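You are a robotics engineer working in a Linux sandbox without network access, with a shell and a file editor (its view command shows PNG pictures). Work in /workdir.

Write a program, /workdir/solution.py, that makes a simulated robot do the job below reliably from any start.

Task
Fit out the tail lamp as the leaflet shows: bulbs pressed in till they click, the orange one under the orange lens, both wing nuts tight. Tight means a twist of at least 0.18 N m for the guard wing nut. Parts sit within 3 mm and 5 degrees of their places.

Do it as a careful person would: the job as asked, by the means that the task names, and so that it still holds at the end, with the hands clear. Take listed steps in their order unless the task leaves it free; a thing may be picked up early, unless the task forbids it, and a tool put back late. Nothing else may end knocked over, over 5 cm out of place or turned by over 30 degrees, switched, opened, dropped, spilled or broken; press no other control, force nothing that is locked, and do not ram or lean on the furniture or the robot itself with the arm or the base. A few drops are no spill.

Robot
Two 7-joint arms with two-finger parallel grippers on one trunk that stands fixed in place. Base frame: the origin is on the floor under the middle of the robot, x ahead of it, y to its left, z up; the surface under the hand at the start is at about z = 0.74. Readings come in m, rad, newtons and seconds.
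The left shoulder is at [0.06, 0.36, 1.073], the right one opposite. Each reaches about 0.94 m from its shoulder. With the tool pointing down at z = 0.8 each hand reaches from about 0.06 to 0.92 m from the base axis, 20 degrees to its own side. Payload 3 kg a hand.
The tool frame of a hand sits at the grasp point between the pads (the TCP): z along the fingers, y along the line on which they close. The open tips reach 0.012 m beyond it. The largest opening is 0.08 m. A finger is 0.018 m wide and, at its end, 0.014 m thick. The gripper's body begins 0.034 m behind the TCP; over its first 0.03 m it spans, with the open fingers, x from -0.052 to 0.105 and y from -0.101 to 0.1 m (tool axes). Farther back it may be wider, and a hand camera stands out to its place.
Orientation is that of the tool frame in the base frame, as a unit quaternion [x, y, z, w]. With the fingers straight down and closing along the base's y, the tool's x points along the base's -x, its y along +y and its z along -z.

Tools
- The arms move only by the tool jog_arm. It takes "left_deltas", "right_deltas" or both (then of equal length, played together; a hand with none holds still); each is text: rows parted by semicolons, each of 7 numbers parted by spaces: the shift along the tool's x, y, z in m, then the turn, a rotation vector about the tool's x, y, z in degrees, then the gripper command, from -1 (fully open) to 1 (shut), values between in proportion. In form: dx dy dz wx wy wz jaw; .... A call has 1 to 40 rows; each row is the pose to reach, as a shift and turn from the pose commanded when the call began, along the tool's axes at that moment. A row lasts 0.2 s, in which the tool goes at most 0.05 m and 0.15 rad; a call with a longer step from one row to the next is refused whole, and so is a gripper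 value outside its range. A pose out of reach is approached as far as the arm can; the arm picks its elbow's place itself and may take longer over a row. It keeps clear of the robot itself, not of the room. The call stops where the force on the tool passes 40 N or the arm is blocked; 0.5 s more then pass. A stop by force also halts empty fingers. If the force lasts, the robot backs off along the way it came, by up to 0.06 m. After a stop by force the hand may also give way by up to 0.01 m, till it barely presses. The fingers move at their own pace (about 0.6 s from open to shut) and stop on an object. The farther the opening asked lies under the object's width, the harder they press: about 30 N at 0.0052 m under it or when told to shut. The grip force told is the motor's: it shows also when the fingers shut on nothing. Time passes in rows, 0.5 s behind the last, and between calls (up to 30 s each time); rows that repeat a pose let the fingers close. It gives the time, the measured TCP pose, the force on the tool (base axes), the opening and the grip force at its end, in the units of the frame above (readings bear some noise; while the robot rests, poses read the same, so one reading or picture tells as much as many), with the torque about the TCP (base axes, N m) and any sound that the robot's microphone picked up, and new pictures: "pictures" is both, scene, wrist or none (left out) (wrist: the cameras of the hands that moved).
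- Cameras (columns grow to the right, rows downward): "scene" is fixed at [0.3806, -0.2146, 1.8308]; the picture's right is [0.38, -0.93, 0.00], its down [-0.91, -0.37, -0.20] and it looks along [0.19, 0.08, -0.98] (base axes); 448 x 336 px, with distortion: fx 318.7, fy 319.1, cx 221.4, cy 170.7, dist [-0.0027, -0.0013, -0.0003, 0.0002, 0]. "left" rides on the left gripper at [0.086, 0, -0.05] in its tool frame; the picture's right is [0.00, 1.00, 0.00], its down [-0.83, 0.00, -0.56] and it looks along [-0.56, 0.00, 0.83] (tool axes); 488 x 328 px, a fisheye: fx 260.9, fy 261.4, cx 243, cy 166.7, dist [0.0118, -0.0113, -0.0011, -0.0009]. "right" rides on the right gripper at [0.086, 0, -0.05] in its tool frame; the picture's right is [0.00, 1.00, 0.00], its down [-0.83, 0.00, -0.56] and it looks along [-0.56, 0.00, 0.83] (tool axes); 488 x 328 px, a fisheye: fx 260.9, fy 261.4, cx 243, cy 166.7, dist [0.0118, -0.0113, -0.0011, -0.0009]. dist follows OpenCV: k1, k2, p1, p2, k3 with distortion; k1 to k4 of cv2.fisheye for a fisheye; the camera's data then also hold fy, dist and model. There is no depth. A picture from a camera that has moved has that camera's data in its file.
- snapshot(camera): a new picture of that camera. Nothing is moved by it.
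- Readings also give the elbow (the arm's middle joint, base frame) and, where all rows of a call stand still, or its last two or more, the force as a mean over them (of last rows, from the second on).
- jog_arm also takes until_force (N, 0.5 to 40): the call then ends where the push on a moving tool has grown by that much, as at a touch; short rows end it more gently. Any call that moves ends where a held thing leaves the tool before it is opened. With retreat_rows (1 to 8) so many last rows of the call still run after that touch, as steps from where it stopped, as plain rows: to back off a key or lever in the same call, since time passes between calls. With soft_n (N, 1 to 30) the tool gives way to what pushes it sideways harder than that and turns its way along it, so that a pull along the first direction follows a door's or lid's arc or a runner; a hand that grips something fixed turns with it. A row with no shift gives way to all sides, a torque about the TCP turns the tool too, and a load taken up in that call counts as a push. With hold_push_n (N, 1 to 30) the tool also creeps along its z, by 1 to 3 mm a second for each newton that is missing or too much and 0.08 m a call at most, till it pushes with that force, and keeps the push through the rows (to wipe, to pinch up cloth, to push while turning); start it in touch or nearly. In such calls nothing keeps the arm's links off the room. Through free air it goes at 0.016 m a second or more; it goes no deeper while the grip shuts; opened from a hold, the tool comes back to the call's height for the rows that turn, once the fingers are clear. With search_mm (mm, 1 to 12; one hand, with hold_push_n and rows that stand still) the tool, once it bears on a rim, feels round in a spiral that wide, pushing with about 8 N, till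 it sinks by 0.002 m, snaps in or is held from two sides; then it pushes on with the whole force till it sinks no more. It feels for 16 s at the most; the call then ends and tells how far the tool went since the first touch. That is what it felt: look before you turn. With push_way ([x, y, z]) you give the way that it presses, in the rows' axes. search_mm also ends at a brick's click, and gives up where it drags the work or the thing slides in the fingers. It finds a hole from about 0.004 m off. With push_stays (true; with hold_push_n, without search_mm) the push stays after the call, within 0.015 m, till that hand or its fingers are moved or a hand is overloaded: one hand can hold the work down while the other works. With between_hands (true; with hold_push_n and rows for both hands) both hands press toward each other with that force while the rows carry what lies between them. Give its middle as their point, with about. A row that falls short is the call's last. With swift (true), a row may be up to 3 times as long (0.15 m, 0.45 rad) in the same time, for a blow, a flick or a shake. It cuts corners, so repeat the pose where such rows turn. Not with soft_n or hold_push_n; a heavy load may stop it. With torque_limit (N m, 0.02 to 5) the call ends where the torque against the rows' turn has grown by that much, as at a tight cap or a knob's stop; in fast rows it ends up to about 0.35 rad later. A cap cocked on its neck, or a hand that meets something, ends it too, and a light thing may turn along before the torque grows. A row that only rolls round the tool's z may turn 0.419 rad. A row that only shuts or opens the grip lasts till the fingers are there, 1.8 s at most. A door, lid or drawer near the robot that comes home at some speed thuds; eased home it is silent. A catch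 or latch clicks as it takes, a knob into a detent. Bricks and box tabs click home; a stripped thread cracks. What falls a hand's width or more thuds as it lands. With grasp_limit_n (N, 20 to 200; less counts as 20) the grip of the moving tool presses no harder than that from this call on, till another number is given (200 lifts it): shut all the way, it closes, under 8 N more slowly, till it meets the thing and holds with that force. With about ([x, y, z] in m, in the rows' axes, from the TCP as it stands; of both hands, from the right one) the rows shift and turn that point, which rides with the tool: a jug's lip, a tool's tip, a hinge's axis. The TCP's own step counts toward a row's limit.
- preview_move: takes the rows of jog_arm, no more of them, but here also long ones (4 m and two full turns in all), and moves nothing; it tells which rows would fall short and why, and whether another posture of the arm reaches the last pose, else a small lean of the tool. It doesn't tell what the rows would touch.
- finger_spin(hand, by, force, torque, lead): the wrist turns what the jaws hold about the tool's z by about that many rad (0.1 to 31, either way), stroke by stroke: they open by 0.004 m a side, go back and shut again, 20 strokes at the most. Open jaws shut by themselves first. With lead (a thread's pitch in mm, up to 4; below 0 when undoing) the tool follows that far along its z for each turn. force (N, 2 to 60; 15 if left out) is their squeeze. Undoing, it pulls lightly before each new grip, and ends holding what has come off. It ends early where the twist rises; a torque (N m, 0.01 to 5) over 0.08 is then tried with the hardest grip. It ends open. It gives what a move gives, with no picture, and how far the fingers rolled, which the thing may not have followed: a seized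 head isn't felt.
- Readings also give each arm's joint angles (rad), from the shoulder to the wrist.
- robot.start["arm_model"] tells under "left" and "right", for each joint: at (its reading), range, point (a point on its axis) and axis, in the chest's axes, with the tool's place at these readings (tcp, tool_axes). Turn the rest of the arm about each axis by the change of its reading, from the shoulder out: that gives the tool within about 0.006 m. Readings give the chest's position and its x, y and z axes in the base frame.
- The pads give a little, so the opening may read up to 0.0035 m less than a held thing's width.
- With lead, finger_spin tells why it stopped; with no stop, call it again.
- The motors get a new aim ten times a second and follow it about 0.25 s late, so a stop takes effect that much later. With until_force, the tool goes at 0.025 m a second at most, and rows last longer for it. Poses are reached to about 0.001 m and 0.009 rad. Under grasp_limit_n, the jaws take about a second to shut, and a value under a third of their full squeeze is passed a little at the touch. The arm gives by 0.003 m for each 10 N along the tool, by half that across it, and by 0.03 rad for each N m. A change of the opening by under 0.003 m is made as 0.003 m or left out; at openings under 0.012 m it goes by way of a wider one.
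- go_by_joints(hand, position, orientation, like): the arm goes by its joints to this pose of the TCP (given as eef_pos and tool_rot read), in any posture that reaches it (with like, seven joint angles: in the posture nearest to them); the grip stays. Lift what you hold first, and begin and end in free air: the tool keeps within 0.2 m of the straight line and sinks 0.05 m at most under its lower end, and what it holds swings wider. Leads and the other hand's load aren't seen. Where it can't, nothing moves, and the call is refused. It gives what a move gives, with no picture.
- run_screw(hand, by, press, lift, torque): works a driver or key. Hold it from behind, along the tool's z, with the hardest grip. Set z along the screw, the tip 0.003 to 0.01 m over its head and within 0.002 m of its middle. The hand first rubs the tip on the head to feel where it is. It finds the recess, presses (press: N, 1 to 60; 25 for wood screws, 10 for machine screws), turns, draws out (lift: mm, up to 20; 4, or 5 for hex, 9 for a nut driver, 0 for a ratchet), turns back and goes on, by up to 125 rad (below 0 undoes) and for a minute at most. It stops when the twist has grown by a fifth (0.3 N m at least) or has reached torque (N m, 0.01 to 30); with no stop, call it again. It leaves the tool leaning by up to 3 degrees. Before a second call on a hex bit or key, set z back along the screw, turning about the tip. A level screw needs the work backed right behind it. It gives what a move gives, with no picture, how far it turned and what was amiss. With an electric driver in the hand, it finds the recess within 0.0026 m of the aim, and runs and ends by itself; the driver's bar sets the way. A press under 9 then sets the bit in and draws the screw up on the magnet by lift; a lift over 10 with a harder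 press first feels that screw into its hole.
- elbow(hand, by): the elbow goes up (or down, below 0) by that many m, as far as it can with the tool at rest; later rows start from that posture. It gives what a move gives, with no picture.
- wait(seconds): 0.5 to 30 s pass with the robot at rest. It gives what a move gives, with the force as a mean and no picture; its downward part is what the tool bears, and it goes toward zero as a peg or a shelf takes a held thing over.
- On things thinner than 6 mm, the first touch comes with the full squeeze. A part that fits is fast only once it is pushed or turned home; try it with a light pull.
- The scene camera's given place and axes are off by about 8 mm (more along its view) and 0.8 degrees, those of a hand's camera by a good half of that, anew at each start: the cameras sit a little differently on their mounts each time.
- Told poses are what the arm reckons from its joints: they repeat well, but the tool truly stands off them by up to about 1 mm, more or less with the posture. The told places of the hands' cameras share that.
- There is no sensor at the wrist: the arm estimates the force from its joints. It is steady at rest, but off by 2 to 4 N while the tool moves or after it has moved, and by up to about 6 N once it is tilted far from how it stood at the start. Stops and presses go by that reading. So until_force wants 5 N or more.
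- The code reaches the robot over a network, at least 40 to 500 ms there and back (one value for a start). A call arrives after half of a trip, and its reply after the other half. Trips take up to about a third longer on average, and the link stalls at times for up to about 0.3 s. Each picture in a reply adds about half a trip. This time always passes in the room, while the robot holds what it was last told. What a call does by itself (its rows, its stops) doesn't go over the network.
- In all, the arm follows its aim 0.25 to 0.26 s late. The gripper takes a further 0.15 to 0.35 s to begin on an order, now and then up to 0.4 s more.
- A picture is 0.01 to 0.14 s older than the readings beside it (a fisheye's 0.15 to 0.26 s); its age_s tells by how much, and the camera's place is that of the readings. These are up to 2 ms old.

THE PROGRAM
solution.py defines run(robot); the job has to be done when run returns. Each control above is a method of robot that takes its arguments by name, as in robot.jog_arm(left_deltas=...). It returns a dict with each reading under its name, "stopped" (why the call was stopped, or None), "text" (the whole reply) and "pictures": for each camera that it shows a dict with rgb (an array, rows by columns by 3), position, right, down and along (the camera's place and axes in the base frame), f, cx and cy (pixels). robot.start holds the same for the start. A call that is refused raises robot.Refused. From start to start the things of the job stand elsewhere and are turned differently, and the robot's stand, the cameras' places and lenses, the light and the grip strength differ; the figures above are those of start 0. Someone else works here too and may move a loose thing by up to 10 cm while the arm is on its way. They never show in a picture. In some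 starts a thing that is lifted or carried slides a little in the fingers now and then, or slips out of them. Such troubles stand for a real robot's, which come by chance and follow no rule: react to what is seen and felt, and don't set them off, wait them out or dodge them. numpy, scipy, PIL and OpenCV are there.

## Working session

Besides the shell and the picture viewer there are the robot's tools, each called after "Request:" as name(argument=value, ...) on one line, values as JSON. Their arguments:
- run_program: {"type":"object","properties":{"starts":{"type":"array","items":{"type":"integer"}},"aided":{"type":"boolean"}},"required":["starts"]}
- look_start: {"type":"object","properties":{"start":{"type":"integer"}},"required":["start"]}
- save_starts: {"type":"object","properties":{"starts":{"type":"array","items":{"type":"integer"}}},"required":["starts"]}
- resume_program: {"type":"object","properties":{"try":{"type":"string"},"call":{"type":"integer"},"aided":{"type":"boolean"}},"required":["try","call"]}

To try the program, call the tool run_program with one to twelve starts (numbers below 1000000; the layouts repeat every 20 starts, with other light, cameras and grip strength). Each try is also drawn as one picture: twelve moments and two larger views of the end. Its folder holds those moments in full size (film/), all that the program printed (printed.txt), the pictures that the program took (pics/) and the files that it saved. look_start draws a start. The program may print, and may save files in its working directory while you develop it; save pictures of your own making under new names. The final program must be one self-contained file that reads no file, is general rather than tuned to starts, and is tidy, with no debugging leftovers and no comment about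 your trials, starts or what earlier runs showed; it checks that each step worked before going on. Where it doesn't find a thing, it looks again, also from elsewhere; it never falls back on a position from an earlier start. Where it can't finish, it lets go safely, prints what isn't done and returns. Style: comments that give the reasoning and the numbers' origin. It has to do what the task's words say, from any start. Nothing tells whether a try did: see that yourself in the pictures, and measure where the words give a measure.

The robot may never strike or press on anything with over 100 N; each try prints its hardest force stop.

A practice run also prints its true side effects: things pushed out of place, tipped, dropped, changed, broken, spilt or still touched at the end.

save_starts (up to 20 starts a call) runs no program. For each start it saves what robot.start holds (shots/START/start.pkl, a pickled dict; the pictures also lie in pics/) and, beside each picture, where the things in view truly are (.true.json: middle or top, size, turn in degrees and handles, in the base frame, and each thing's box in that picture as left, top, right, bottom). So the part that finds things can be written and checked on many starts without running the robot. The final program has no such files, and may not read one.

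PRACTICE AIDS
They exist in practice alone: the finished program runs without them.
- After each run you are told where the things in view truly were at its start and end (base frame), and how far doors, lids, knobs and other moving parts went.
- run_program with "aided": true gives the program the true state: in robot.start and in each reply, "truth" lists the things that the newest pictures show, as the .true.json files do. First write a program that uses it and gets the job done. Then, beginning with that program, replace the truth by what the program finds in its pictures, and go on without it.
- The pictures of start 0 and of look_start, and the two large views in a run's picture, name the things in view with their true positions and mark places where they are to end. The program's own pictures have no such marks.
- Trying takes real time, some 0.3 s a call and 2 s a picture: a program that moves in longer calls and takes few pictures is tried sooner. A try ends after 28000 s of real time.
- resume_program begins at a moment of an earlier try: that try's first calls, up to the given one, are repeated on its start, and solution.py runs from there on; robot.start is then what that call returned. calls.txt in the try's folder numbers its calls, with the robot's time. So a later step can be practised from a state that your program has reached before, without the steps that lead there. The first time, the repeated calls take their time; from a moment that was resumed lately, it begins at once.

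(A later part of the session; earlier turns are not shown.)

```bash
cd /workdir && cat src/h_steps.py src/z_run.py
```

```text
# ------------------------------------------------------------------------------------------------
# The steps of the leaflet
# ------------------------------------------------------------------------------------------------

# A lying bulb can't be taken by its dome, so it is handed over, with the hands meeting in a V.
GIVING = frame(np.array([0, 1, -1]), np.array([0, -1, -1]))
TAKING = frame(np.array([0, -1, -1]), np.array([0, 1, -1]))
DOME_GRIP = 0.0165  # from the bulb's middle to the TCP of the hand that plugs it in
BLADE_TIP = DOME_GRIP + 0.023

SPANNER = 0.009  # fingers this far apart pass the stud and push a nut's wings round
SPANNER_PLAY = 18  # degrees that the fingers turn before they meet the wings
NUT_GRIP = 0.013  # from the nut's middle up to the TCP

MOST_TROUBLES = 8  # with one kind of part, before the job is given up


def find_blade(view, tcp, axes):
    """A held bulb's blade, seen end-on as a light bar before the darker collar.

    Gives the blade's middle in the tool frame, and for each turn from 0 to 179 degrees how sharp
    the bar's long edges come out when the picture is summed that way.
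    """
    light = np.log(view.rgb.mean(2) + 4)

    def sampled(points):
        return view.sample(light, tcp + points @ axes.T)

    # The collar's end, 10 mm in radius and 10.5 mm behind the tip, is darker than the gripper.
    middles = grid((BLADE_TIP - 0.0105) * Z, 0.008, 0.005, 0.2 * MM).reshape(-1, 1, 3)
    spokes = np.array([way(b) for b in range(0, 360, 6)])
    rim = sampled(middles + 0.0105 * spokes) - sampled(middles + 0.0095 * spokes)
    middle = middles[np.clip(rim, 0, 0.7).mean(1).argmax(), 0] + 0.0105 * Z
    strip = grid(np.zeros(3), 0.006, 0.0035, 0.2 * MM)
    profiles = np.array([sampled(middle + strip @ turn(Z, angle).T).mean(0) for angle in range(180)])
    return middle, (np.diff(profiles) ** 2).sum(1)


class Fitter(Worker):
    started_nut = None  # a nut that is on its thread but not tight yet

    def fit_bulb(self):
        self.fetch(BULBS, [self.left])
        self.hand_over()
        for _ in range(3):
            self.measure_blade()
            if self.plug_in():
                return
        raise Trouble("the bulb would not go into its socket")

    def meeting_place(self):
        """Over the lane, and high enough for the left camera to get under the bulb."""
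        return np.array([self.bench.lamp.at(LANE_X + 0.02, 0, 0)[0], 0.0, 0.96])

    def hand_over(self):
        left, right = self.hands
        self.travel(left, (self.meeting_place(), GIVING))
        left.home_in((self.meeting_place(), GIVING))
        bulb = left.held.placed(left.tcp, left.axes)
        grasp = Grasp(bulb.at(DOME_GRIP * Z), TAKING, 0.036, 0.019)
        right.opening = grasp.opening
        self.travel(right, grasp.backed_off(0.13), alone=False)
        right.move(grasp.backed_off(0.035))
        right.home_in(grasp.backed_off(0.035))
        if right.feel(grasp.pose, stride=0.005) > 3 * MM:
            raise Trouble("the hands met before the bulb could be handed over")
        right.shut(40)
        if abs(right.width - grasp.width) > grasp.slack:
            raise Trouble(f"the right hand's grip on the bulb reads {right.width / MM:.1f} mm")
        right.held = Part(bulb.kind, DOME_GRIP * Z, turn(X, 180))
        left.open(0.05)
        left.shift(GIVING @ [0.03, 0, -0.03])

    def measure_blade(self):
        """Finds how the blade stands in the right hand.

        The two pictures are half a turn of that hand apart, so that the errors of the other arm
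        and its camera cancel.
        """
        left, right = self.hands
        tcp = self.meeting_place() - 0.02 * TAKING[:, 2]
        end_on = sighting(tcp + BLADE_TIP * TAKING[:, 2], 0.085, turn(X, -56) @ GIVING)
        aside = end_on[0] + [0, 0.08, 0.02], end_on[1]
        left.opening = 0.08
        if np.linalg.norm(right.tcp - tcp) > 0.03:
            self.travel(right, (tcp, TAKING))
            self.travel(left, aside, alone=False)
        right.move((tcp, TAKING))
        left.move(end_on)
        found = [find_blade(left.look(), right.tcp, right.axes)]
        for start, by in ((0, 180), (180, -180), (0, 180)):
            right.roll(tcp, TAKING @ turn(Z, start), by)
            right.stand()
            found = [found[-1], find_blade(left.look(), right.tcp, right.axes)]
            turns = [sharpness.argmax() for _, sharpness in found]
            if abs(wrap(turns[0] - turns[1], 180)) < 4:
                break
        else:
            turns = None
        left.move(aside)
        if not turns:
            raise Trouble("the bulb's blade can't be made out")
        tip = (found[0][0] + found[1][0]) / 2 * [1, 0, 1]  # the pads centre it along y
        right.held = Part(right.held.kind, tip - 0.023 * Z, turn(Z, turns[1]) @ turn(X, 180))

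    def plug_in(self):
        """Tells whether the bulb is in; if its blade missed the slot, it is still held.

        The blade slides 6 mm into the slot, and needs up to 30 N for the last 3 mm.
        """
        hand = self.right
        seat, placing = self.bench.seat(hand.held.kind), self.placing(hand, hand.held, hand.width)
        if not placing:
            raise Trouble("the hand has no room at the socket")
        hand.heard = ""
        if self.lower(hand, placing.pose, beyond=0.008) > -3 * MM:
            hand.stand(10, hold_push_n=10, search_mm=3)
        if hand.tcp[2] > placing.tcp[2] - 3 * MM:
            hand.shift(0.04 * Z)
            return False
        if "snap" not in hand.heard:
            hand.feel((hand.tcp - 0.02 * Z, hand.axes), force=33, stride=0.001)
        self.bench.fitted.append(seat)
        self.let_go(hand, 0.007)
        if "snap" not in hand.heard:
            self.press_home(hand, seat)
        return True

    def press_home(self, hand, seat):
        """Presses on the dome with the shut fingers, as hard as the robot may."""
        on_top = seat.at((0.023 + FINGERTIP) * Z), tool(hand.easy_yaw(seat.centre))
        hand.shut(25)
        self.lower(hand, on_top, beyond=0.0)
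        hand.feel((on_top[0] - 0.02 * Z, on_top[1]), force=36, stride=0.001)
        proud = hand.tcp[2] - on_top[0][2]
        hand.shift(0.04 * Z)
        if "snap" not in hand.heard and abs(proud) > 1.5 * MM:
            self.bench.fitted.remove(seat)
            raise Trouble(f"the {seat.kind.name} did not click home")

    def check_hold(self, hand):
        """Looks at the held part, which may have slid between the pads or turned about their axis.

        One picture tells that to about 2 mm and 4 degrees, so less than that is taken for no change.
        """
        part = hand.held.placed(hand.tcp, hand.axes)
        seen = refine(part, [self.look(hand)], (0.008, 0.0003, 0.008, 0.5, 15, 0.5), hand.axes)
        slid = np.linalg.norm(seen.centre - part.centre) > 2.5 * MM or angle_between(seen.axes[:, 2], part.axes[:, 2]) > 5
        if slid and seen.match > GOOD_MATCH:
            hand.held = seen.within(hand.tcp, hand.axes)
        return seen

    def set_in(self, kinds):
        """Fits a bowl, a lens or the guard, none of which needs force."""
        hand = self.fetch(kinds, self.hands)
        seat = self.bench.seat(hand.held.kind)
        for look in (True, False):
            placing = self.placing(hand, hand.held, hand.width)
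            if not placing:
                raise Trouble(f"the hand has no room to set the {seat.kind.name} in")
            if look:
                self.travel(hand, (placing.tcp + 0.04 * Z, placing.axes))
                self.check_hold(hand)
        start = 0.025 if seat.kind is GUARD else 0.015  # the guard meets the studs 17 mm over its seat
        proud = self.lower(hand, placing.pose, 0.0 if seat.kind is BOWL else 2 * MM, start)
        for _ in range(3):
            if proud > 2.5 * MM:
                hand.stand(3, hold_push_n=6, search_mm=3)
                proud = hand.tcp[2] - placing.tcp[2]
        if proud > 2.5 * MM:
            raise Trouble(f"the {seat.kind.name} stays {proud / MM:.0f} mm over its seat")
        self.let_go(hand)
        self.confirm(hand, seat)

    def confirm(self, hand, seat):
        seen = refine(seat, [self.look(hand)], (0.005, 0.005, 0.005, 10, 10, 3))
        self.bench.fitted.append(seat)
        return seen

    def start_nut(self):
        """Sets a nut on its stud and gives it the first half turn."""
        seat = self.bench.seat(NUT)
        hand = self.fetch((NUT,), [self.nut_hand(seat)])
        axes = tool(hand.easy_yaw(seat.centre) + 90)
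        on_tip = seat.at(0.0145 * Z)
        self.travel(hand, (on_tip + 0.04 * Z, axes))
        self.check_hold(hand)
        tcp = on_tip - axes @ hand.held.centre
        self.lower(hand, (tcp, axes), beyond=0.006, start=0.01)
        for _ in range(3):
            hand.stand(3, hold_push_n=6, search_mm=2.5)
            sunk = tcp[2] - hand.tcp[2]
            if sunk > 0.006:
                break
        if not 0.006 < sunk < 0.012:  # it slides 8.5 mm down the stud before its thread meets
            raise Trouble("the wing nut did not go onto its stud")
        hand.roll(hand.tcp, axes, 180, swing=15, hold_push_n=5)
        nut = hand.held.placed(hand.tcp, hand.axes)
        hand.open(SPANNER)
        hand.shift(0.02 * Z)
        self.started_nut = Part(NUT, at_height(seat.centre, nut.centre[2]), nut.axes)

    def nut_hand(self, nut):
        return self.left if nut.centre[1] > self.bench.lamp.middle[1] else self.right

    def find_started_nut(self, hand):
        """Looks how high the started nut sits on its stud, and how its wings stand."""
        nut, views = self.started_nut, self.close_views(hand, self.started_nut)
        guesses = [Part(NUT, at_height(nut.centre, SEATS[NUT][1] + rise), turn(Z, yaw))
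                   for rise, yaw in product((0.001, 0.005), range(0, 180, 30))]
        seen = max((refine(guess, views, (0.002, 0.002, 0.004, 2, 2, 30)) for guess in guesses), key=lambda p: p.match)
        return seen

    def tighten_nut(self):
        """Turns the started nut, half a turn to a stroke, with the open fingers as a spanner.

        The thread's pitch is 1 mm. The nut first meets the guard about 65 degrees before the whole
        lamp would turn with it, so near there the strokes are cut into halves of that.
        """
        nut = self.started_nut
        hand, seat_z = self.nut_hand(nut), SEATS[NUT][1]
        self.find_started_nut(hand)
        easy = hand.easy_yaw(nut.centre)
        yaw = easy + 20 + wrap(bearing(nut.axes[:, 0]) - easy - 20, 180)
        hand.opening = SPANNER
        self.travel(hand, (nut.centre + (NUT_GRIP + 0.012) * Z, tool(yaw)))
        for _ in range(20):
            point = nut.centre + NUT_GRIP * Z
            hand.roll(point + 0.012 * Z, hand.axes, hand.lean_and_yaw(point, hand.axes)[1] - yaw)
            if hand.feel((point, tool(yaw)), force=10) > 3 * MM:
                raise Trouble("the fingers did not get down beside the nut's wings")
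            yaws = np.linspace(yaw, easy - 90 - SPANNER_PLAY, 2 if nut.centre[2] - seat_z > 2 * MM else 7)
            for start, end in zip(yaws, yaws[1:]):
                hand.roll(point, tool(start), start - end)
                if hand.read("finger_force") > 4:
                    return self.finish_nut(hand, point, end)
            hand.roll(point, tool(yaws[-1]), -SPANNER_PLAY)
            nut.centre[2] = max(nut.centre[2] - (yaw - easy + 90) / 360 * MM, seat_z)
            yaw = easy + 90
        raise Trouble("the wing nut does not get tight")

    def finish_nut(self, hand, point, yaw):
        """The wings pry the fingers apart with a lever of 18 mm, so 18 N in the grip is over 0.3 N m."""
        for _ in range(10):
            if hand.read("finger_force") >= 18:
                break
            hand.roll(point, tool(yaw), 4)
            hand.stand()
            yaw -= 4
        tight = hand.read("finger_force") >= 14
        hand.roll(point, tool(yaw), -SPANNER_PLAY - 4)
        if tight:
            self.bench.fitted.append(Part(NUT, self.started_nut.centre, turn(Z, yaw + SPANNER_PLAY)))
            self.started_nut = None
        hand.shift(0.03 * Z)

    def fit_nut(self):
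        if not self.started_nut:
            self.start_nut()
        self.tighten_nut()

    def free_hands(self):
        """Lays down what is held; the empty hand goes first, since it may be in the other's way."""
        for hand in sorted(self.hands, key=lambda h: h.held is not None):
            if hand.held:
                hand.shift(0.03 * Z)
                by_dome = hand.held.kind in BULBS and abs(hand.held.axes[2, 2]) > 0.7
                self.lay_down(hand, hand, tool(180, 45) if by_dome else DOWN if hand.held.kind in BULBS else None)
            elif hand.tcp[2] < 0.99:
                self.let_go(hand)

    def stand_down(self):
        """Leaves both hands empty and clear of the work, as far as they still can move."""
        for _ in range(3):
            with suppress(Trouble):
                if any(hand.held for hand in self.hands):
                    self.free_hands()
                for hand in sorted(self.hands, key=lambda h: h.tcp[2]):
                    self.park(hand)
                return

    def unfitted(self, kind):
        return kind.count - sum(part.kind is kind for part in self.bench.fitted) if self.bench else kind.count

    def persist(self, step, done):
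        """Repeats a step till all is done. After a trouble it frees the hands and looks at the bench anew."""
        troubles, troubled = 0, False
        while not done():
            try:
                if troubled:
                    self.free_hands()
                    if self.calibrated:
                        self.survey()
                troubled = False
                step()
            except Trouble as trouble:
                print(f"Trouble: {trouble}.")
                troubles, troubled, self.rounds = troubles + 1, True, self.rounds + 1
                if troubles == MOST_TROUBLES:
                    raise


def run(robot):
    fitter = Fitter(robot)
    stages = {BULBS: fitter.fit_bulb, (BOWL,): lambda: fitter.set_in((BOWL,)), LENSES: lambda: fitter.set_in(LENSES),
              (GUARD,): lambda: fitter.set_in((GUARD,)), (NUT,): fitter.fit_nut}
    try:
        fitter.persist(fitter.find_lamp, lambda: fitter.calibrated)
        for kinds, step in stages.items():
            fitter.persist(step, lambda: not any(map(fitter.unfitted, kinds)))
        print("The lamp is fitted out.")
    except Trouble as trouble:
        undone = [f"{fitter.unfitted(kind)} x {kind.name}" for kinds in stages for kind in kinds if fitter.unfitted(kind)]
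        print(f"Stopped, since {trouble}. Not fitted: {', '.join(undone)}.")
    fitter.stand_down()
```

```bash
cd /workdir && cat src/ba_view.py src/bb_parts.py src/d_lamp.py src/e_bench.py
```

```text
# ------------------------------------------------------------------------------------------------
# Pictures
# ------------------------------------------------------------------------------------------------

CAMERA_AT = np.array([0.086, 0.0, -0.05])  # place and line of sight of a hand camera, tool axes
CAMERA_ALONG = np.array([-0.5625, 0.0, 0.8268])


class View:
    """A fisheye picture of a hand's camera, with that camera's calibration applied."""

    def __init__(self, picture, mount, dark_grey, bias):
        self.rgb = picture["rgb"].astype(np.float32)
        self.focal = np.array([picture["f"], picture["fy"]])
        self.centre = np.array([picture["cx"], picture["cy"]])
        self.bend = np.append(picture["dist"][::-1], 1.0)
        self.told_place = picture["position"] - bias
        told = np.column_stack([picture["right"], picture["down"], picture["along"]])
        self.told_axes = Rotation.from_matrix(told).as_matrix()
        self.hidden = np.zeros(self.rgb.shape[:2], np.uint8)  # 1 where something else is in the way
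        self.calibrate(mount, dark_grey)

    def calibrate(self, mount, dark_grey):
        """`mount` corrects the camera's told place (shift, turn); `dark_grey` is the housing's colour."""
        self.place = self.told_place + self.told_axes @ mount[:3]
        self.axes = self.told_axes @ Rotation.from_rotvec(mount[3:]).as_matrix()
        self.dark_grey, self.maps = dark_grey, {}

    def pixels(self, points):
        q = (np.asarray(points) - self.place) @ self.axes
        off_axis = np.hypot(q[..., 0], q[..., 1]) + 1e-12
        theta = np.arctan2(off_axis, q[..., 2])
        bent = theta * np.polyval(self.bend, np.minimum(theta * theta, 1.7))
        return q[..., :2] * (bent / off_axis)[..., None] * self.focal + self.centre

    def sample(self, image, points):
        """The image's values at a 2-D array of points in space; 0 outside the picture."""
        return lookup(image, self.pixels(points))

    @cached_property
    def rays(self):
        """The line of sight of every pixel in the camera's axes, 3 by n."""
        rows, columns = np.indices(self.hidden.shape).reshape(2, -1)
        m = (np.column_stack([columns, rows]) - self.centre) / self.focal
        theta = bent = np.hypot(*m.T) + 1e-12
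        for _ in range(3):
            theta = bent / np.polyval(self.bend, theta * theta)
        return np.vstack([m.T * np.sin(theta) / bent, np.cos(theta)]).astype(np.float32)

    def hide(self, blocks):
        for b in blocks:
            in_view = b.placed(-self.place @ self.axes, self.axes.T)
            self.hidden |= in_view.crossed(np.zeros(3), self.rays).reshape(self.hidden.shape)

    def unlikeness(self, colour):
        """How far each pixel is from a colour: about 0 on the part, over 2 on the wood round it.

        Colours are log ratios, with the housing as 0. In `warm` (red over blue) grey things lie
        within 0.1 of 0, the table at 0.2 to 0.45, the board near 0.5 and orange plastic over 1.
        """
        if colour not in self.maps:
            smooth = cv2.GaussianBlur(self.rgb, (0, 0), 0.6)
            r, g, b = np.log(smooth / self.dark_grey + 0.06).astype(np.float32).transpose(2, 0, 1)
            warm = r - b
            grey = excess(warm, 0.04, 0.1) + excess(0.55, b, 0.2)
            orange = excess(1.25, warm, 0.28) + excess(r - g, 0.62, 0.1) + excess(0.9, r, 0.3)
            glint = excess(230, smooth.min(2), 20)  # burnt out, so without a colour
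            self.maps[colour] = np.minimum(6, {
                "grey": grey,
                "white": excess(warm, 0.04, 0.1) + excess(0.75, b, 0.2),
                "orange": orange,
                "orange and grey": cv2.morphologyEx(np.minimum(grey, orange), cv2.MORPH_OPEN, np.ones((3, 3))),
                "mirror": excess(warm, 0.08, 0.1) + excess(0.4, b, 0.4),
                "red": excess(0.9, r - g, 0.2),
                "brass": np.minimum(excess(0.35, (g - b) - 2 * (r - g), 0.12), glint),
            }[colour])
        return self.maps[colour]

    def likeness(self, colour):
        """+1 where a pixel has this colour, -1 where it hasn't, 0 where the view is blocked."""
        return np.clip(1.4 - self.unlikeness(colour), -1, 1) * (self.hidden == 0)


def excess(value, bound, scale):
    return np.maximum(value - bound, 0) / scale


def lookup(image, pixels):
    if pixels.size == 0:
        return np.zeros(pixels.shape[:-1], image.dtype)
    pixels = pixels.astype(np.float32)
    return cv2.remap(image, pixels[..., 0], pixels[..., 1], cv2.INTER_LINEAR)


def grid(centre, half_x, half_y, step):
    """A level lattice of points: rows run along x and columns along y."""
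    gx, gy = np.meshgrid(np.arange(-half_x, half_x + 1e-9, step),
                         np.arange(-half_y, half_y + 1e-9, step), indexing="ij")
    return np.stack([gx, gy, 0 * gx], -1) + centre


# ------------------------------------------------------------------------------------------------
# The parts' shapes (in mm, measured from pictures and with the fingers), and their fit to pictures
# ------------------------------------------------------------------------------------------------

SOCKET_YS = (0.126, 0.042, -0.042, -0.126)  # along the lamp, from its left end
STUD_Y = 0.177


def turned(*rings, y=0):
    """The corners of a round body, from (radius, height) pairs."""
    circle = np.exp(2j * np.pi * np.arange(32) / 32)
    return np.array([(r * c.real, y + r * c.imag, z) for r, z in rings for c in circle]) * MM


def box(xs, ys, zs):
    return np.array(list(product(xs, ys, zs)), float) * MM


def wing(side):
    edge = ((6, -8.5), (11.7, -4.5), (16, 2.3), (15.2, 7.3), (12.6, 9.5), (8, 6.8), (5.1, 0))
    return np.array([(side * x, y, z) for x, z in edge for y in (-1.5, 1.5)]) * MM


def guard_pieces():
    """Plate, holes and bar. Long pieces are cut up, since a fisheye bends their edges."""
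    plate = [box((-40, 40), (y, y + 44), (-19, -17)) for y in range(-176, 176, 44)]
    ends = [np.vstack([turned((12, -19), (12, -17), y=y) + [x, 0, 0] for x in (-0.028, 0.028)]) for y in (-176, 176)]
    holes = [turned((29.3, -18), y=y / MM) for y in SOCKET_YS]
    bar = [box((-7, 7), (y, y + 40), (13, 19)) for y in range(-140, 140, 40)]
    return [(c, 1) for c in plate + ends] + [(c, 0) for c in holes] + [(c, 1) for c in bar]


@dataclass(eq=False)
class Kind:
    """A kind of part. Its frame has its origin in its middle and z up as it sits in the lamp."""
    name: str
    count: int
    colour: str  # of its outline
    mark: str  # the colour that tells it from other kinds
    pieces: list  # convex bodies, as (corners, 1), and holes through those before, as (corners, 0)
    blocks: list  # what the hands must keep clear of
    rests: list  # how it can lie: (axes, height of its middle over the surface)
    yaws: range  # the turns at which it is looked for
    jolts: list  # turns in its own frame that lead from one likely wrong fit to the right one
    least_fill: float = -0.1  # see Part.filled
    grip: float = 25  # N


def bulb_kind(name, count, colour, mark, least_fill):
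    glass = turned((7.5, -7), (9.8, -3), (10, 0), (10, 14), (8.9, 18.5), (5.2, 22), (0, 23))
    pieces = [(box((-7.5, 7.5), (-1.7, 1.7), (-23, -12)), 1), (turned((10, -12.5), (10, -7)), 1), (glass, 1)]
    blocks = [block((-10, 10), (-10, 10), (-12.5, 22), 10), block((-7, 7), (-7, 7), (-23, -12), 7)]
    jolts = [turn(X, 180), turn(Z, 60), turn(Z, -60), turn(X, 180) @ turn(Z, 90), turn(X, 25), turn(X, -25)]
    return Kind(name, count, colour, mark, pieces, blocks, [(turn(Y, 90), 0.010)], range(0, 360, 20), jolts, least_fill)


def round_kind(name, count, colour, pieces, blocks, height):
    jolts = [turn(way(b), 16) for b in range(0, 360, 90)]
    return Kind(name, count, colour, colour, pieces, blocks, [(np.eye(3), height)], range(1), jolts)


def lens_kind(colour, count):
    pieces = [(turned((28.5, -15.5), (28.5, -9), (26, 11.5), (14, 14.6), (0, 15.5)), 1),
              (turned((33, -10), (33, -8)), 1)]
    blocks = [block((-28.5, 28.5), (-28.5, 28.5), (-15.5, 15.5), 28.5), block((-33, 33), (-33, 33), (-10, -8), 33)]
    return round_kind(f"{colour} lens", count, colour, pieces, blocks, 0.0155)


CLEAR_BULB = bulb_kind("clear bulb", 3, "grey", "grey", -0.1)
ORANGE_BULB = bulb_kind("orange bulb", 1, "orange and grey", "orange", -0.5)
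ORANGE_LENS, RED_LENS, WHITE_LENS = lens_kind("orange", 1), lens_kind("red", 2), lens_kind("white", 1)
# A bowl's outer wall mirrors the wood, so only its mouth and the hole in its floor show.
BOWL = round_kind("bowl", 4, "mirror", [(turned((29, 11)), 1), (turned((11.5, -9)), 0)],
                  [block((-29, 29), (-29, 29), (-11, 11), 29)], 0.011)
GUARD = Kind("guard", 1, "grey", "grey", guard_pieces(),
             [block((-40, 40), (-188, 188), (-19, -17), 12), block((-7, 7), (-140, 140), (-17, 19))],
             [(np.eye(3), 0.019)], range(-90, 90, 3), [], grip=60)
# A nut lies on its body and one wing tip, rolled by 18 degrees, or on both tips, or stands on its base.
NUT = Kind("wing nut", 2, "brass", "brass", [(turned((6.9, -9.5), (6.9, 0)), 1), (wing(1), 1), (wing(-1), 1)],
           [block((-7, 7), (-7, 7), (-9.5, 0), 7), block((-16, 16), (-1.5, 1.5), (-5, 9.5))],
           [(turn(X, 90) @ turn(Z, roll), 0.007) for roll in (-18, 18)]
           + [(turn(X, 120), 0.006), (np.eye(3), 0.0095)], range(0, 360, 20),
           [turn(Z, 36), turn(Z, -36), turn(X, 45), turn(X, -45), turn(Y, 45), turn(Y, -45), turn(X, 90),
            turn(X, -90), turn(Z, 90)])
BULBS, LENSES = (ORANGE_BULB, CLEAR_BULB), (ORANGE_LENS, RED_LENS, WHITE_LENS)
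KINDS = (RED_LENS, ORANGE_LENS, GUARD, WHITE_LENS, BOWL, ORANGE_BULB, CLEAR_BULB, NUT)  # the plainest first


@dataclass(eq=False)
class Part:
    kind: Kind
    centre: np.ndarray
    axes: np.ndarray
    match: float = 0.0  # how well the pictures bear out its outline, 0 to 1

    def at(self, local):
        return self.centre + np.asarray(local) @ self.axes.T

    def placed(self, origin, axes):
        return Part(self.kind, origin + axes @ self.centre, axes @ self.axes, self.match)

    def within(self, origin, axes):
        """The same part, told in another frame."""
        return self.placed(-origin @ axes, axes.T)

    @property
    def blocks(self):
        return [b.placed(self.centre, self.axes) for b in self.kind.blocks]

    @property
    def corners(self):
        return self.at(np.vstack([corners for corners, _ in self.kind.pieces]))

    @property
    def hull(self):
        """The corners of the whole part; those of a bowl leave out its wall."""
        return self.at(turned((29, -11), (29, 11))) if self.kind is BOWL else self.corners

    @property
    def skin(self):
        return np.vstack([b.skin(0.004) for b in self.blocks])

    @property
    def tilt(self):
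        return angle_between(self.axes[:, 2], Z)

    def draw(self, shape, to_pixels):
        canvas = np.zeros(shape, np.uint8)
        for corners, solid in self.kind.pieces:
            hull = cv2.convexHull(np.round(to_pixels(self.at(corners)) * 16).astype(np.int32))
            cv2.fillConvexPoly(canvas, hull, solid, shift=4)
        return canvas

    def silhouette(self, view):
        return self.draw(view.hidden.shape, view.pixels)

    def outline(self, view):
        """Points on the part's outline as this view sees it, with their outward normals in the picture."""
        points, normals = [], []
        for corners, solid in self.kind.pieces:
            corners = self.at(corners)
            uv = view.pixels(corners)
            ring = cv2.convexHull(uv.astype(np.float32), returnPoints=False)[:, 0]
            ring = np.append(ring, ring[0])
            sides = np.diff(uv[ring], axis=0)
            lengths = np.linalg.norm(sides, axis=1) + 1e-9
            along = np.append(0, np.cumsum(lengths))
            where = np.interp(np.arange(0, along[-1] - 1e-6, 2), along, np.arange(len(ring)))
            side, share = where.astype(int), (where % 1)[:, None]
            points.append(corners[ring[side]] * (1 - share) + corners[ring[side + 1]] * share)
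            normals.append((sides / lengths[:, None])[side, ::-1] * [1, -1] * (1 if solid else -1))
        points, normals = np.concatenate(points), np.concatenate(normals)
        across = view.pixels(points)[:, None] + normals[:, None] * np.array([[-1.5], [2.5]])
        inside, outside = lookup(self.silhouette(view).astype(np.float32), across).T
        keep = (inside > 0.5) & (outside < 0.5)
        return points[keep], normals[keep]

    def edges(self, view, reach):
        """The visible outline points, their normals, and where along these the picture's edge lies.

        Gives that distance in pixels and the edge's strength from 0 to 1.
        """
        points, normals = self.outline(view)
        steps = np.arange(-reach - 2, reach + 2.01, 0.25)
        across = view.pixels(points)[:, None] + normals[:, None] * steps[:, None]
        seen = lookup(1 - view.hidden, across[:, np.abs(steps) <= 2]).all(1)
        if not seen.any():
            return points[seen], normals[seen], np.zeros(0), np.zeros(0)
        profile = cv2.GaussianBlur(lookup(view.unlikeness(self.kind.colour), across[seen]), (0, 1), 2.0)
        rise = (profile[:, 12:-4] - profile[:, 4:-12]) * (1 - 0.3 * (steps[8:-8] / reach) ** 2)
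        return points[seen], normals[seen], steps[8 + rise.argmax(1)], np.clip(rise.max(1) / 1.5 - 0.2, 0, 1)

    def visible(self, view):
        """The share of the part that lies in the picture and is not hidden."""
        return view.sample(1 - view.hidden, self.corners[None]).mean()

    def agreement(self, views):
        """The share of the visible outline that lies on an edge of the part's colour."""
        miss, strength = np.hstack([self.edges(view, 4)[2:] for view in views])
        return np.sum(np.exp(-((miss - 0.3) / 1.6) ** 2) * (strength > 0.25)) / max(len(miss), 20)

    def filled(self, views):
        """+1 if the colour that marks its kind fills the part's silhouette, -1 if there is none of it."""
        values = np.concatenate([view.likeness(self.kind.mark)[self.silhouette(view) > view.hidden] for view in views])
        return values.sum() / max(len(values), 1)


def refine(part, views, slack=(0.02, 0.02, 0.02, 30, 30, 30), frame_axes=np.eye(3)):
    """Shifts and turns the part till its outline lies on the edges of its colour in all views.

    `slack` is how far it may be off along and about the frame's axes (m, degrees). One more unknown,
    an even swelling of the outline, keeps blur from being mistaken for nearness.
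    """
    stiff = np.diag(np.r_[slack[:3], np.radians(slack[3:]), 0.1] ** -2.0)
    so_far = np.zeros(7)
    size = np.ptp(views[0].pixels(part.at(part.kind.pieces[-1][0])), axis=0).max()
    for reach in np.geomspace(np.clip(size / 7, 5, 16), 2, 7).round().tolist() + [2]:
        rows, misses, weights = [], [], []
        for view in views:
            points, normals, miss, strength = part.edges(view, reach)
            nudges = [np.broadcast_to(a, points.shape) for a in frame_axes.T]
            nudges += [np.cross(a, points - part.centre) for a in frame_axes.T]
            motion = (view.pixels(points + 1e-5 * np.array(nudges)) - view.pixels(points)) / 1e-5
            rows.append(np.column_stack([*(motion * normals).sum(2), np.ones(len(points))]))
            misses.append(miss - so_far[6])
            weights.append(strength / (1 + (misses[-1] / (0.4 * reach)) ** 2))
        rows, misses, weights = np.concatenate(rows), np.concatenate(misses), np.concatenate(weights)
        step = np.linalg.solve(rows.T * weights @ rows + stiff, rows.T * weights @ misses - stiff @ so_far)
        so_far += step
        spin = Rotation.from_rotvec(frame_axes @ step[3:6]).as_matrix()
        part = Part(part.kind, part.centre + frame_axes @ step[:3], spin @ part.axes)
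    part.match = part.agreement(views)
    return part


def settle(part, views):
    """Refines from the given pose, and from poses that are easily mistaken for the one found."""
    slack = (0.02, 0.02, 0.02, 30, 30, 30) if len(views) > 1 else (0.02, 0.02, 0.001, 5, 5, 30)
    best = refine(part, views, slack)
    bulk = (part.corners.mean(0) - part.centre) @ part.axes
    for jolt in part.kind.jolts:
        if best.match < 0.85:
            axes = best.axes @ jolt
            other = refine(Part(part.kind, best.at(bulk) - axes @ bulk, axes), views, slack)
            best = other if other.match > best.match else best
    return best


# ------------------------------------------------------------------------------------------------
# Finding the lamp, and with it the true seat of each hand camera
# ------------------------------------------------------------------------------------------------

TABLE_Z, BOARD_Z, HOUSING_Z = 0.740, 0.752, 0.790
SOCKET_Z = 0.7736  # top of the four pale socket discs, 22 mm across


@dataclass
class Lamp:
    """The lamp's frame, with its origin on the floor under the middle of the socket row."""
    middle: np.ndarray
    yaw: float

    @property
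    def axes(self):
        return turn(Z, self.yaw)

    def at(self, x, y, z):
        return at_height(self.middle, 0) + self.axes @ [x, y, z]

    def place(self, blocks):
        return [b.placed(self.at(0, 0, 0), self.axes) for b in blocks]


def find_socket_row(view):
    """The lamp, roughly: four pale discs in a row, each in a black well. None if not seen."""
    points = grid(np.array([0.6, 0.0, SOCKET_Z]), 0.24, 0.42, 2 * MM)
    seen = view.sample(np.ones(view.rgb.shape[:2], np.float32), points) > 0.99
    light = np.log(view.sample(view.rgb.mean(2), points) + 8)
    radius = np.hypot(*np.mgrid[-12:13, -12:13]) * 2 * MM
    disc, well = radius <= 10 * MM, (radius >= 19 * MM) & (radius <= 24 * MM)
    brightest_well = cv2.dilate(light, well.astype(np.uint8))
    contrast = cv2.filter2D(light, -1, disc / disc.sum()) - brightest_well
    contrast = cv2.dilate(np.clip(contrast, 0, 0.5) * seen, np.ones((3, 3), np.uint8))
    best = (0.0, None, None)
    for yaw in range(-30, 31):
        total = sum(np.roll(contrast, np.round(-y * way(yaw + 90)[:2] / (2 * MM)).astype(int), (0, 1))
                    for y in SOCKET_YS)
        total = cv2.GaussianBlur(total, (0, 0), 1.0)
        if total.max() > best[0]:
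            best = (total.max(), points[np.unravel_index(total.argmax(), total.shape)], yaw)
    return Lamp(*best[1:]) if best[0] > 1.6 else None


def socket_pixel(view, guess):
    """Where the socket disc near the guess shows in the picture; None unless it is seen whole."""
    step = 0.25 * MM
    for half in (0.028, 0.018):
        points = grid(guess, half, half, step)
        grey = view.sample(view.rgb.mean(2), points)
        pale = grey > (np.percentile(grey, 92) + np.percentile(grey, 30)) / 2
        outlines = cv2.findContours(pale.astype(np.uint8), cv2.RETR_EXTERNAL, cv2.CHAIN_APPROX_NONE)[0]
        discs = []
        for outline in outlines:
            radius = cv2.minEnclosingCircle(outline)[1]
            if 9 * MM < radius * step < 14 * MM and cv2.contourArea(outline) > 0.88 * np.pi * radius ** 2:
                discs.append(cv2.moments(outline))
        if len(discs) != 1:
            return None
        guess = points[0, 0] + np.array([discs[0]["m01"], discs[0]["m10"], 0]) / discs[0]["m00"] * step
    return view.pixels(guess)


def calibrate(views, rough):
    """Fits a camera's mount and the lamp's place to the socket discs, as seen from several sides.

    The mount's told place is off by millimetres, while the fits of this job leave about one.
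    """
    seen = [(view, y, socket_pixel(view, rough.at(0, y, SOCKET_Z))) for view in views for y in SOCKET_YS]
    seen = [s for s in seen if s[2] is not None]

    def misses(q):
        for view in views:
            view.calibrate(q[:6], view.dark_grey)
        errors = [view.pixels(at_height(q[6:8], SOCKET_Z) + y * way(q[8] + 90)) - uv for view, y, uv in seen]
        return np.concatenate(errors + [q[:3] / 0.025, q[3:6] / 0.05])  # a weak pull to the told mount

    fit = least_squares(misses, np.r_[np.zeros(6), rough.middle[:2], rough.yaw], x_scale=[MM] * 8 + [0.1],
                        loss="soft_l1", f_scale=0.4)
    if len(seen) < 2 * len(views) or np.median(np.abs(misses(fit.x))) > 0.5:
        raise Trouble("the sockets were not seen well enough to place the camera")
    return fit.x[:6], Lamp(at_height(fit.x[6:8], SOCKET_Z), fit.x[8])


def housing_colour(views, lamp):
    """The mean colour of the housing's top between the wells, without its glints."""
    strips = np.concatenate([grid(lamp.at(0, y, HOUSING_Z), 0.03, 0.006, 2 * MM) for y in (-0.084, 0, 0.084)])
    colours = np.concatenate([view.sample(view.rgb, strips).reshape(-1, 3) for view in views])
    colours = colours[colours.min(1) > 1]
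    return colours[colours[:, 1] <= np.percentile(colours[:, 1], 80)].mean(0)


# ------------------------------------------------------------------------------------------------
# The bench: what is fixed round the lamp, and where the parts were last seen
# ------------------------------------------------------------------------------------------------

# Blocks in the lamp's frame (x away from the robot, y to its left, z from the floor).
TABLE = block((-330, 430), (-575, 575), (600, 740))
WALL = block((-900, 900), (-700, -575), (600, 2000))
BOARD = block((-58.5, 260), (-398, 398), (740, 752))
HOUSING = block((-45, 45), (-191, 191), (752, 790), 12)
LABEL_STRIP = block((-57, 46), (-193, 193), (752, 755))
GROMMET = block((-9, 9), (185, 204), (755, 780))
STUDS = [block((-3, 3), (y - 3, y + 3), (790, 812), 3) for y in (STUD_Y / MM, -STUD_Y / MM)]
HOLDERS = [block((x - 9, x + 9), (y - 14, y + 14), (752, 764)) for x in (-13, 46.5) for y in (249.5, 309)]
PEGS = [block((119, 124), (y - 2.5, y + 2.5), (752, 760), 2.5) for y in (249, 314)]
LEAFLET = block((-2, 60), (-240, 240), (0, 310)).placed(np.array([0.283, 0, TABLE_Z]), turn(Y, 30))

# Where each kind belongs: its places along the lamp, as the leaflet shows them, and the height of its middle.
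SEATS = {ORANGE_BULB: (SOCKET_YS[:1], 0.787), CLEAR_BULB: (SOCKET_YS[1:], 0.787), BOWL: (SOCKET_YS, 0.773),
         ORANGE_LENS: (SOCKET_YS[:1], 0.801), RED_LENS: (SOCKET_YS[1:3], 0.801), WHITE_LENS: (SOCKET_YS[3:], 0.801),
         GUARD: ((0,), 0.814), NUT: ((STUD_Y, -STUD_Y), 0.807)}

GOOD_MATCH = 0.5  # right fits come to 0.6 to 0.95, wrong ones to under 0.45


class Bench:
    def __init__(self, lamp):
        self.lamp = lamp
        self.loose, self.fitted = [], []
        self.ground = lamp.place([TABLE, BOARD])
        self.fixed = lamp.place([*HOLDERS, *PEGS, WALL, LEAFLET])

    def surface(self, points):
        """The height of the table or the board under these points."""
        return np.where(self.ground[1].distance(np.asarray(points) * [1, 1, 0] + Z * 0.746) < 0, BOARD_Z, TABLE_Z)

    def lamp_blocks(self):
        return self.lamp.place([HOUSING, LABEL_STRIP, GROMMET, *STUDS]) + [b for p in self.fitted for b in p.blocks]

    def obstacles(self, but=()):
        return self.fixed + self.lamp_blocks() + [b for p in self.loose if p not in but for b in p.blocks]

    def missing(self, kind):
        return kind.count - sum(p.kind is kind for p in self.loose + self.fitted)

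    def seat(self, kind):
        """The next part of this kind as it is to sit. The sockets' slots run along the lamp."""
        ys, z = SEATS[kind]
        free = [place for place in (self.lamp.at(0, y, z) for y in ys)
                if not any(p.kind is kind and level_distance(p.centre, place) < 0.02 for p in self.fitted)]
        return Part(kind, free[0], self.lamp.axes @ turn(Z, 90 if kind in BULBS else 0))

    def update(self, views, middle, half):
        """Brings what is known of the loose parts up to date, in a square round this point."""
        for view in views:
            view.hide([b.grown(2 * MM) for b in self.lamp_blocks() + self.fixed[-1:]])
        near = [p for p in self.loose if np.abs(p.centre - middle)[:2].max() < half and best_views(p, views)]
        self.loose = [p for p in self.loose if p not in near]
        for part in self.loose:
            cover(part, views)
        for kind in KINDS:
            for part in near:
                if part.kind is kind:
                    self.admit(part, views)
            for guess in self.guesses(kind, views, middle, half + 0.1) if self.missing(kind) else ():
                if self.missing(kind):
                    self.admit(guess, views)

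    def admit(self, guess, views):
        """Fits the guess to the pictures, and keeps it if it matches and lies free on the bench."""
        clear = best_views(guess, views)
        if not clear or guess.filled(clear) < -0.7:
            return
        part = settle(guess, clear)
        seen = part.match > GOOD_MATCH and part.filled(views) > part.kind.least_fill and best_views(part, clear)
        lies = TABLE_Z - 0.008 < part.hull[:, 2].min() < BOARD_Z + 0.02
        if seen and lies and distances(part.skin, self.obstacles(), 0.01).min() > -0.007:
            cover(part, views)
            self.loose.append(self.rested(part, unit(part.centre - np.mean([v.place for v in clear], 0))))

    def rested(self, part, sight):
        """Pictures tell distance and tilt least well, so a part that nearly lies flat is laid flat."""
        axes, off = part.axes, wrap(part.tilt, 90)
        if abs(off) < 7:
            axes = turn(np.cross(axes[:, 2], Z), off) @ axes
        gap = distances(Part(part.kind, part.centre, axes).hull, self.ground, 0.01).min()
        return Part(part.kind, part.centre - sight / sight[2] * gap * (gap < 0.004), axes, part.match)

    def guesses(self, kind, views, middle, half, step=2.5 * MM):
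        """Likely poses of this kind: where its shape from above best fits a map of its colour."""
        points = grid(at_height(middle, 0), min(half, 0.32), half, step)
        points[..., 2] = self.surface(points)
        shown = kind.rests[0][1] + np.vstack([corners for corners, _ in kind.pieces])[:, 2].mean() * kind.rests[0][0][2, 2]
        colour = np.array([view.sample(view.likeness(kind.colour), points + Z * shown) for view in views])
        evidence = colour.sum(0) / np.maximum(1, (colour != 0).sum(0)).astype(np.float32)
        evidence *= self.ground[0].distance(points - 0.07 * Z) < -0.02  # what lies beyond the table is pale too
        poses = [(turn(Z, yaw) @ axes, height) for axes, height in kind.rests for yaw in kind.yaws]
        reach = int(max(np.linalg.norm(corners, axis=1).max() for corners, _ in kind.pieces) / step) + 4
        scores = []
        for axes, _ in poses:
            shape = Part(kind, np.zeros(3), axes).draw((2 * reach + 1,) * 2, lambda p: p[:, 1::-1] / step + reach)
            rim = cv2.dilate(shape, np.ones((7, 7), np.uint8)) - cv2.dilate(shape, np.ones((3, 3), np.uint8))
            template = 0.7 * shape / shape.sum() - 0.3 * rim / rim.sum()
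            scores.append(cv2.filter2D(evidence, -1, template, borderType=cv2.BORDER_CONSTANT))
        score, which = np.max(scores, 0), np.argmax(scores, 0)
        for _ in range(12):
            cell = np.unravel_index(score.argmax(), score.shape)
            if score[cell] < 0.0:
                return
            axes, height = poses[which[cell]]
            yield Part(kind, points[cell] + Z * height, axes)
            score[np.linalg.norm(points - points[cell], axis=-1) < 0.6 * reach * step] = -1


def best_views(part, views):
    """The two nearest views that show most of the part."""
    enough = 0.45 if part.kind is GUARD else 0.7
    clear = [view for view in views if part.visible(view) > enough]
    return sorted(clear, key=lambda view: np.linalg.norm(view.place - part.centre))[:2]


def cover(part, views):
    """Hides a part that is accounted for, so that it isn't taken for something else."""
    for view in views:
        if part.visible(view) > 0:
            view.hidden |= cv2.dilate(part.silhouette(view), np.ones((3, 3), np.uint8))
```

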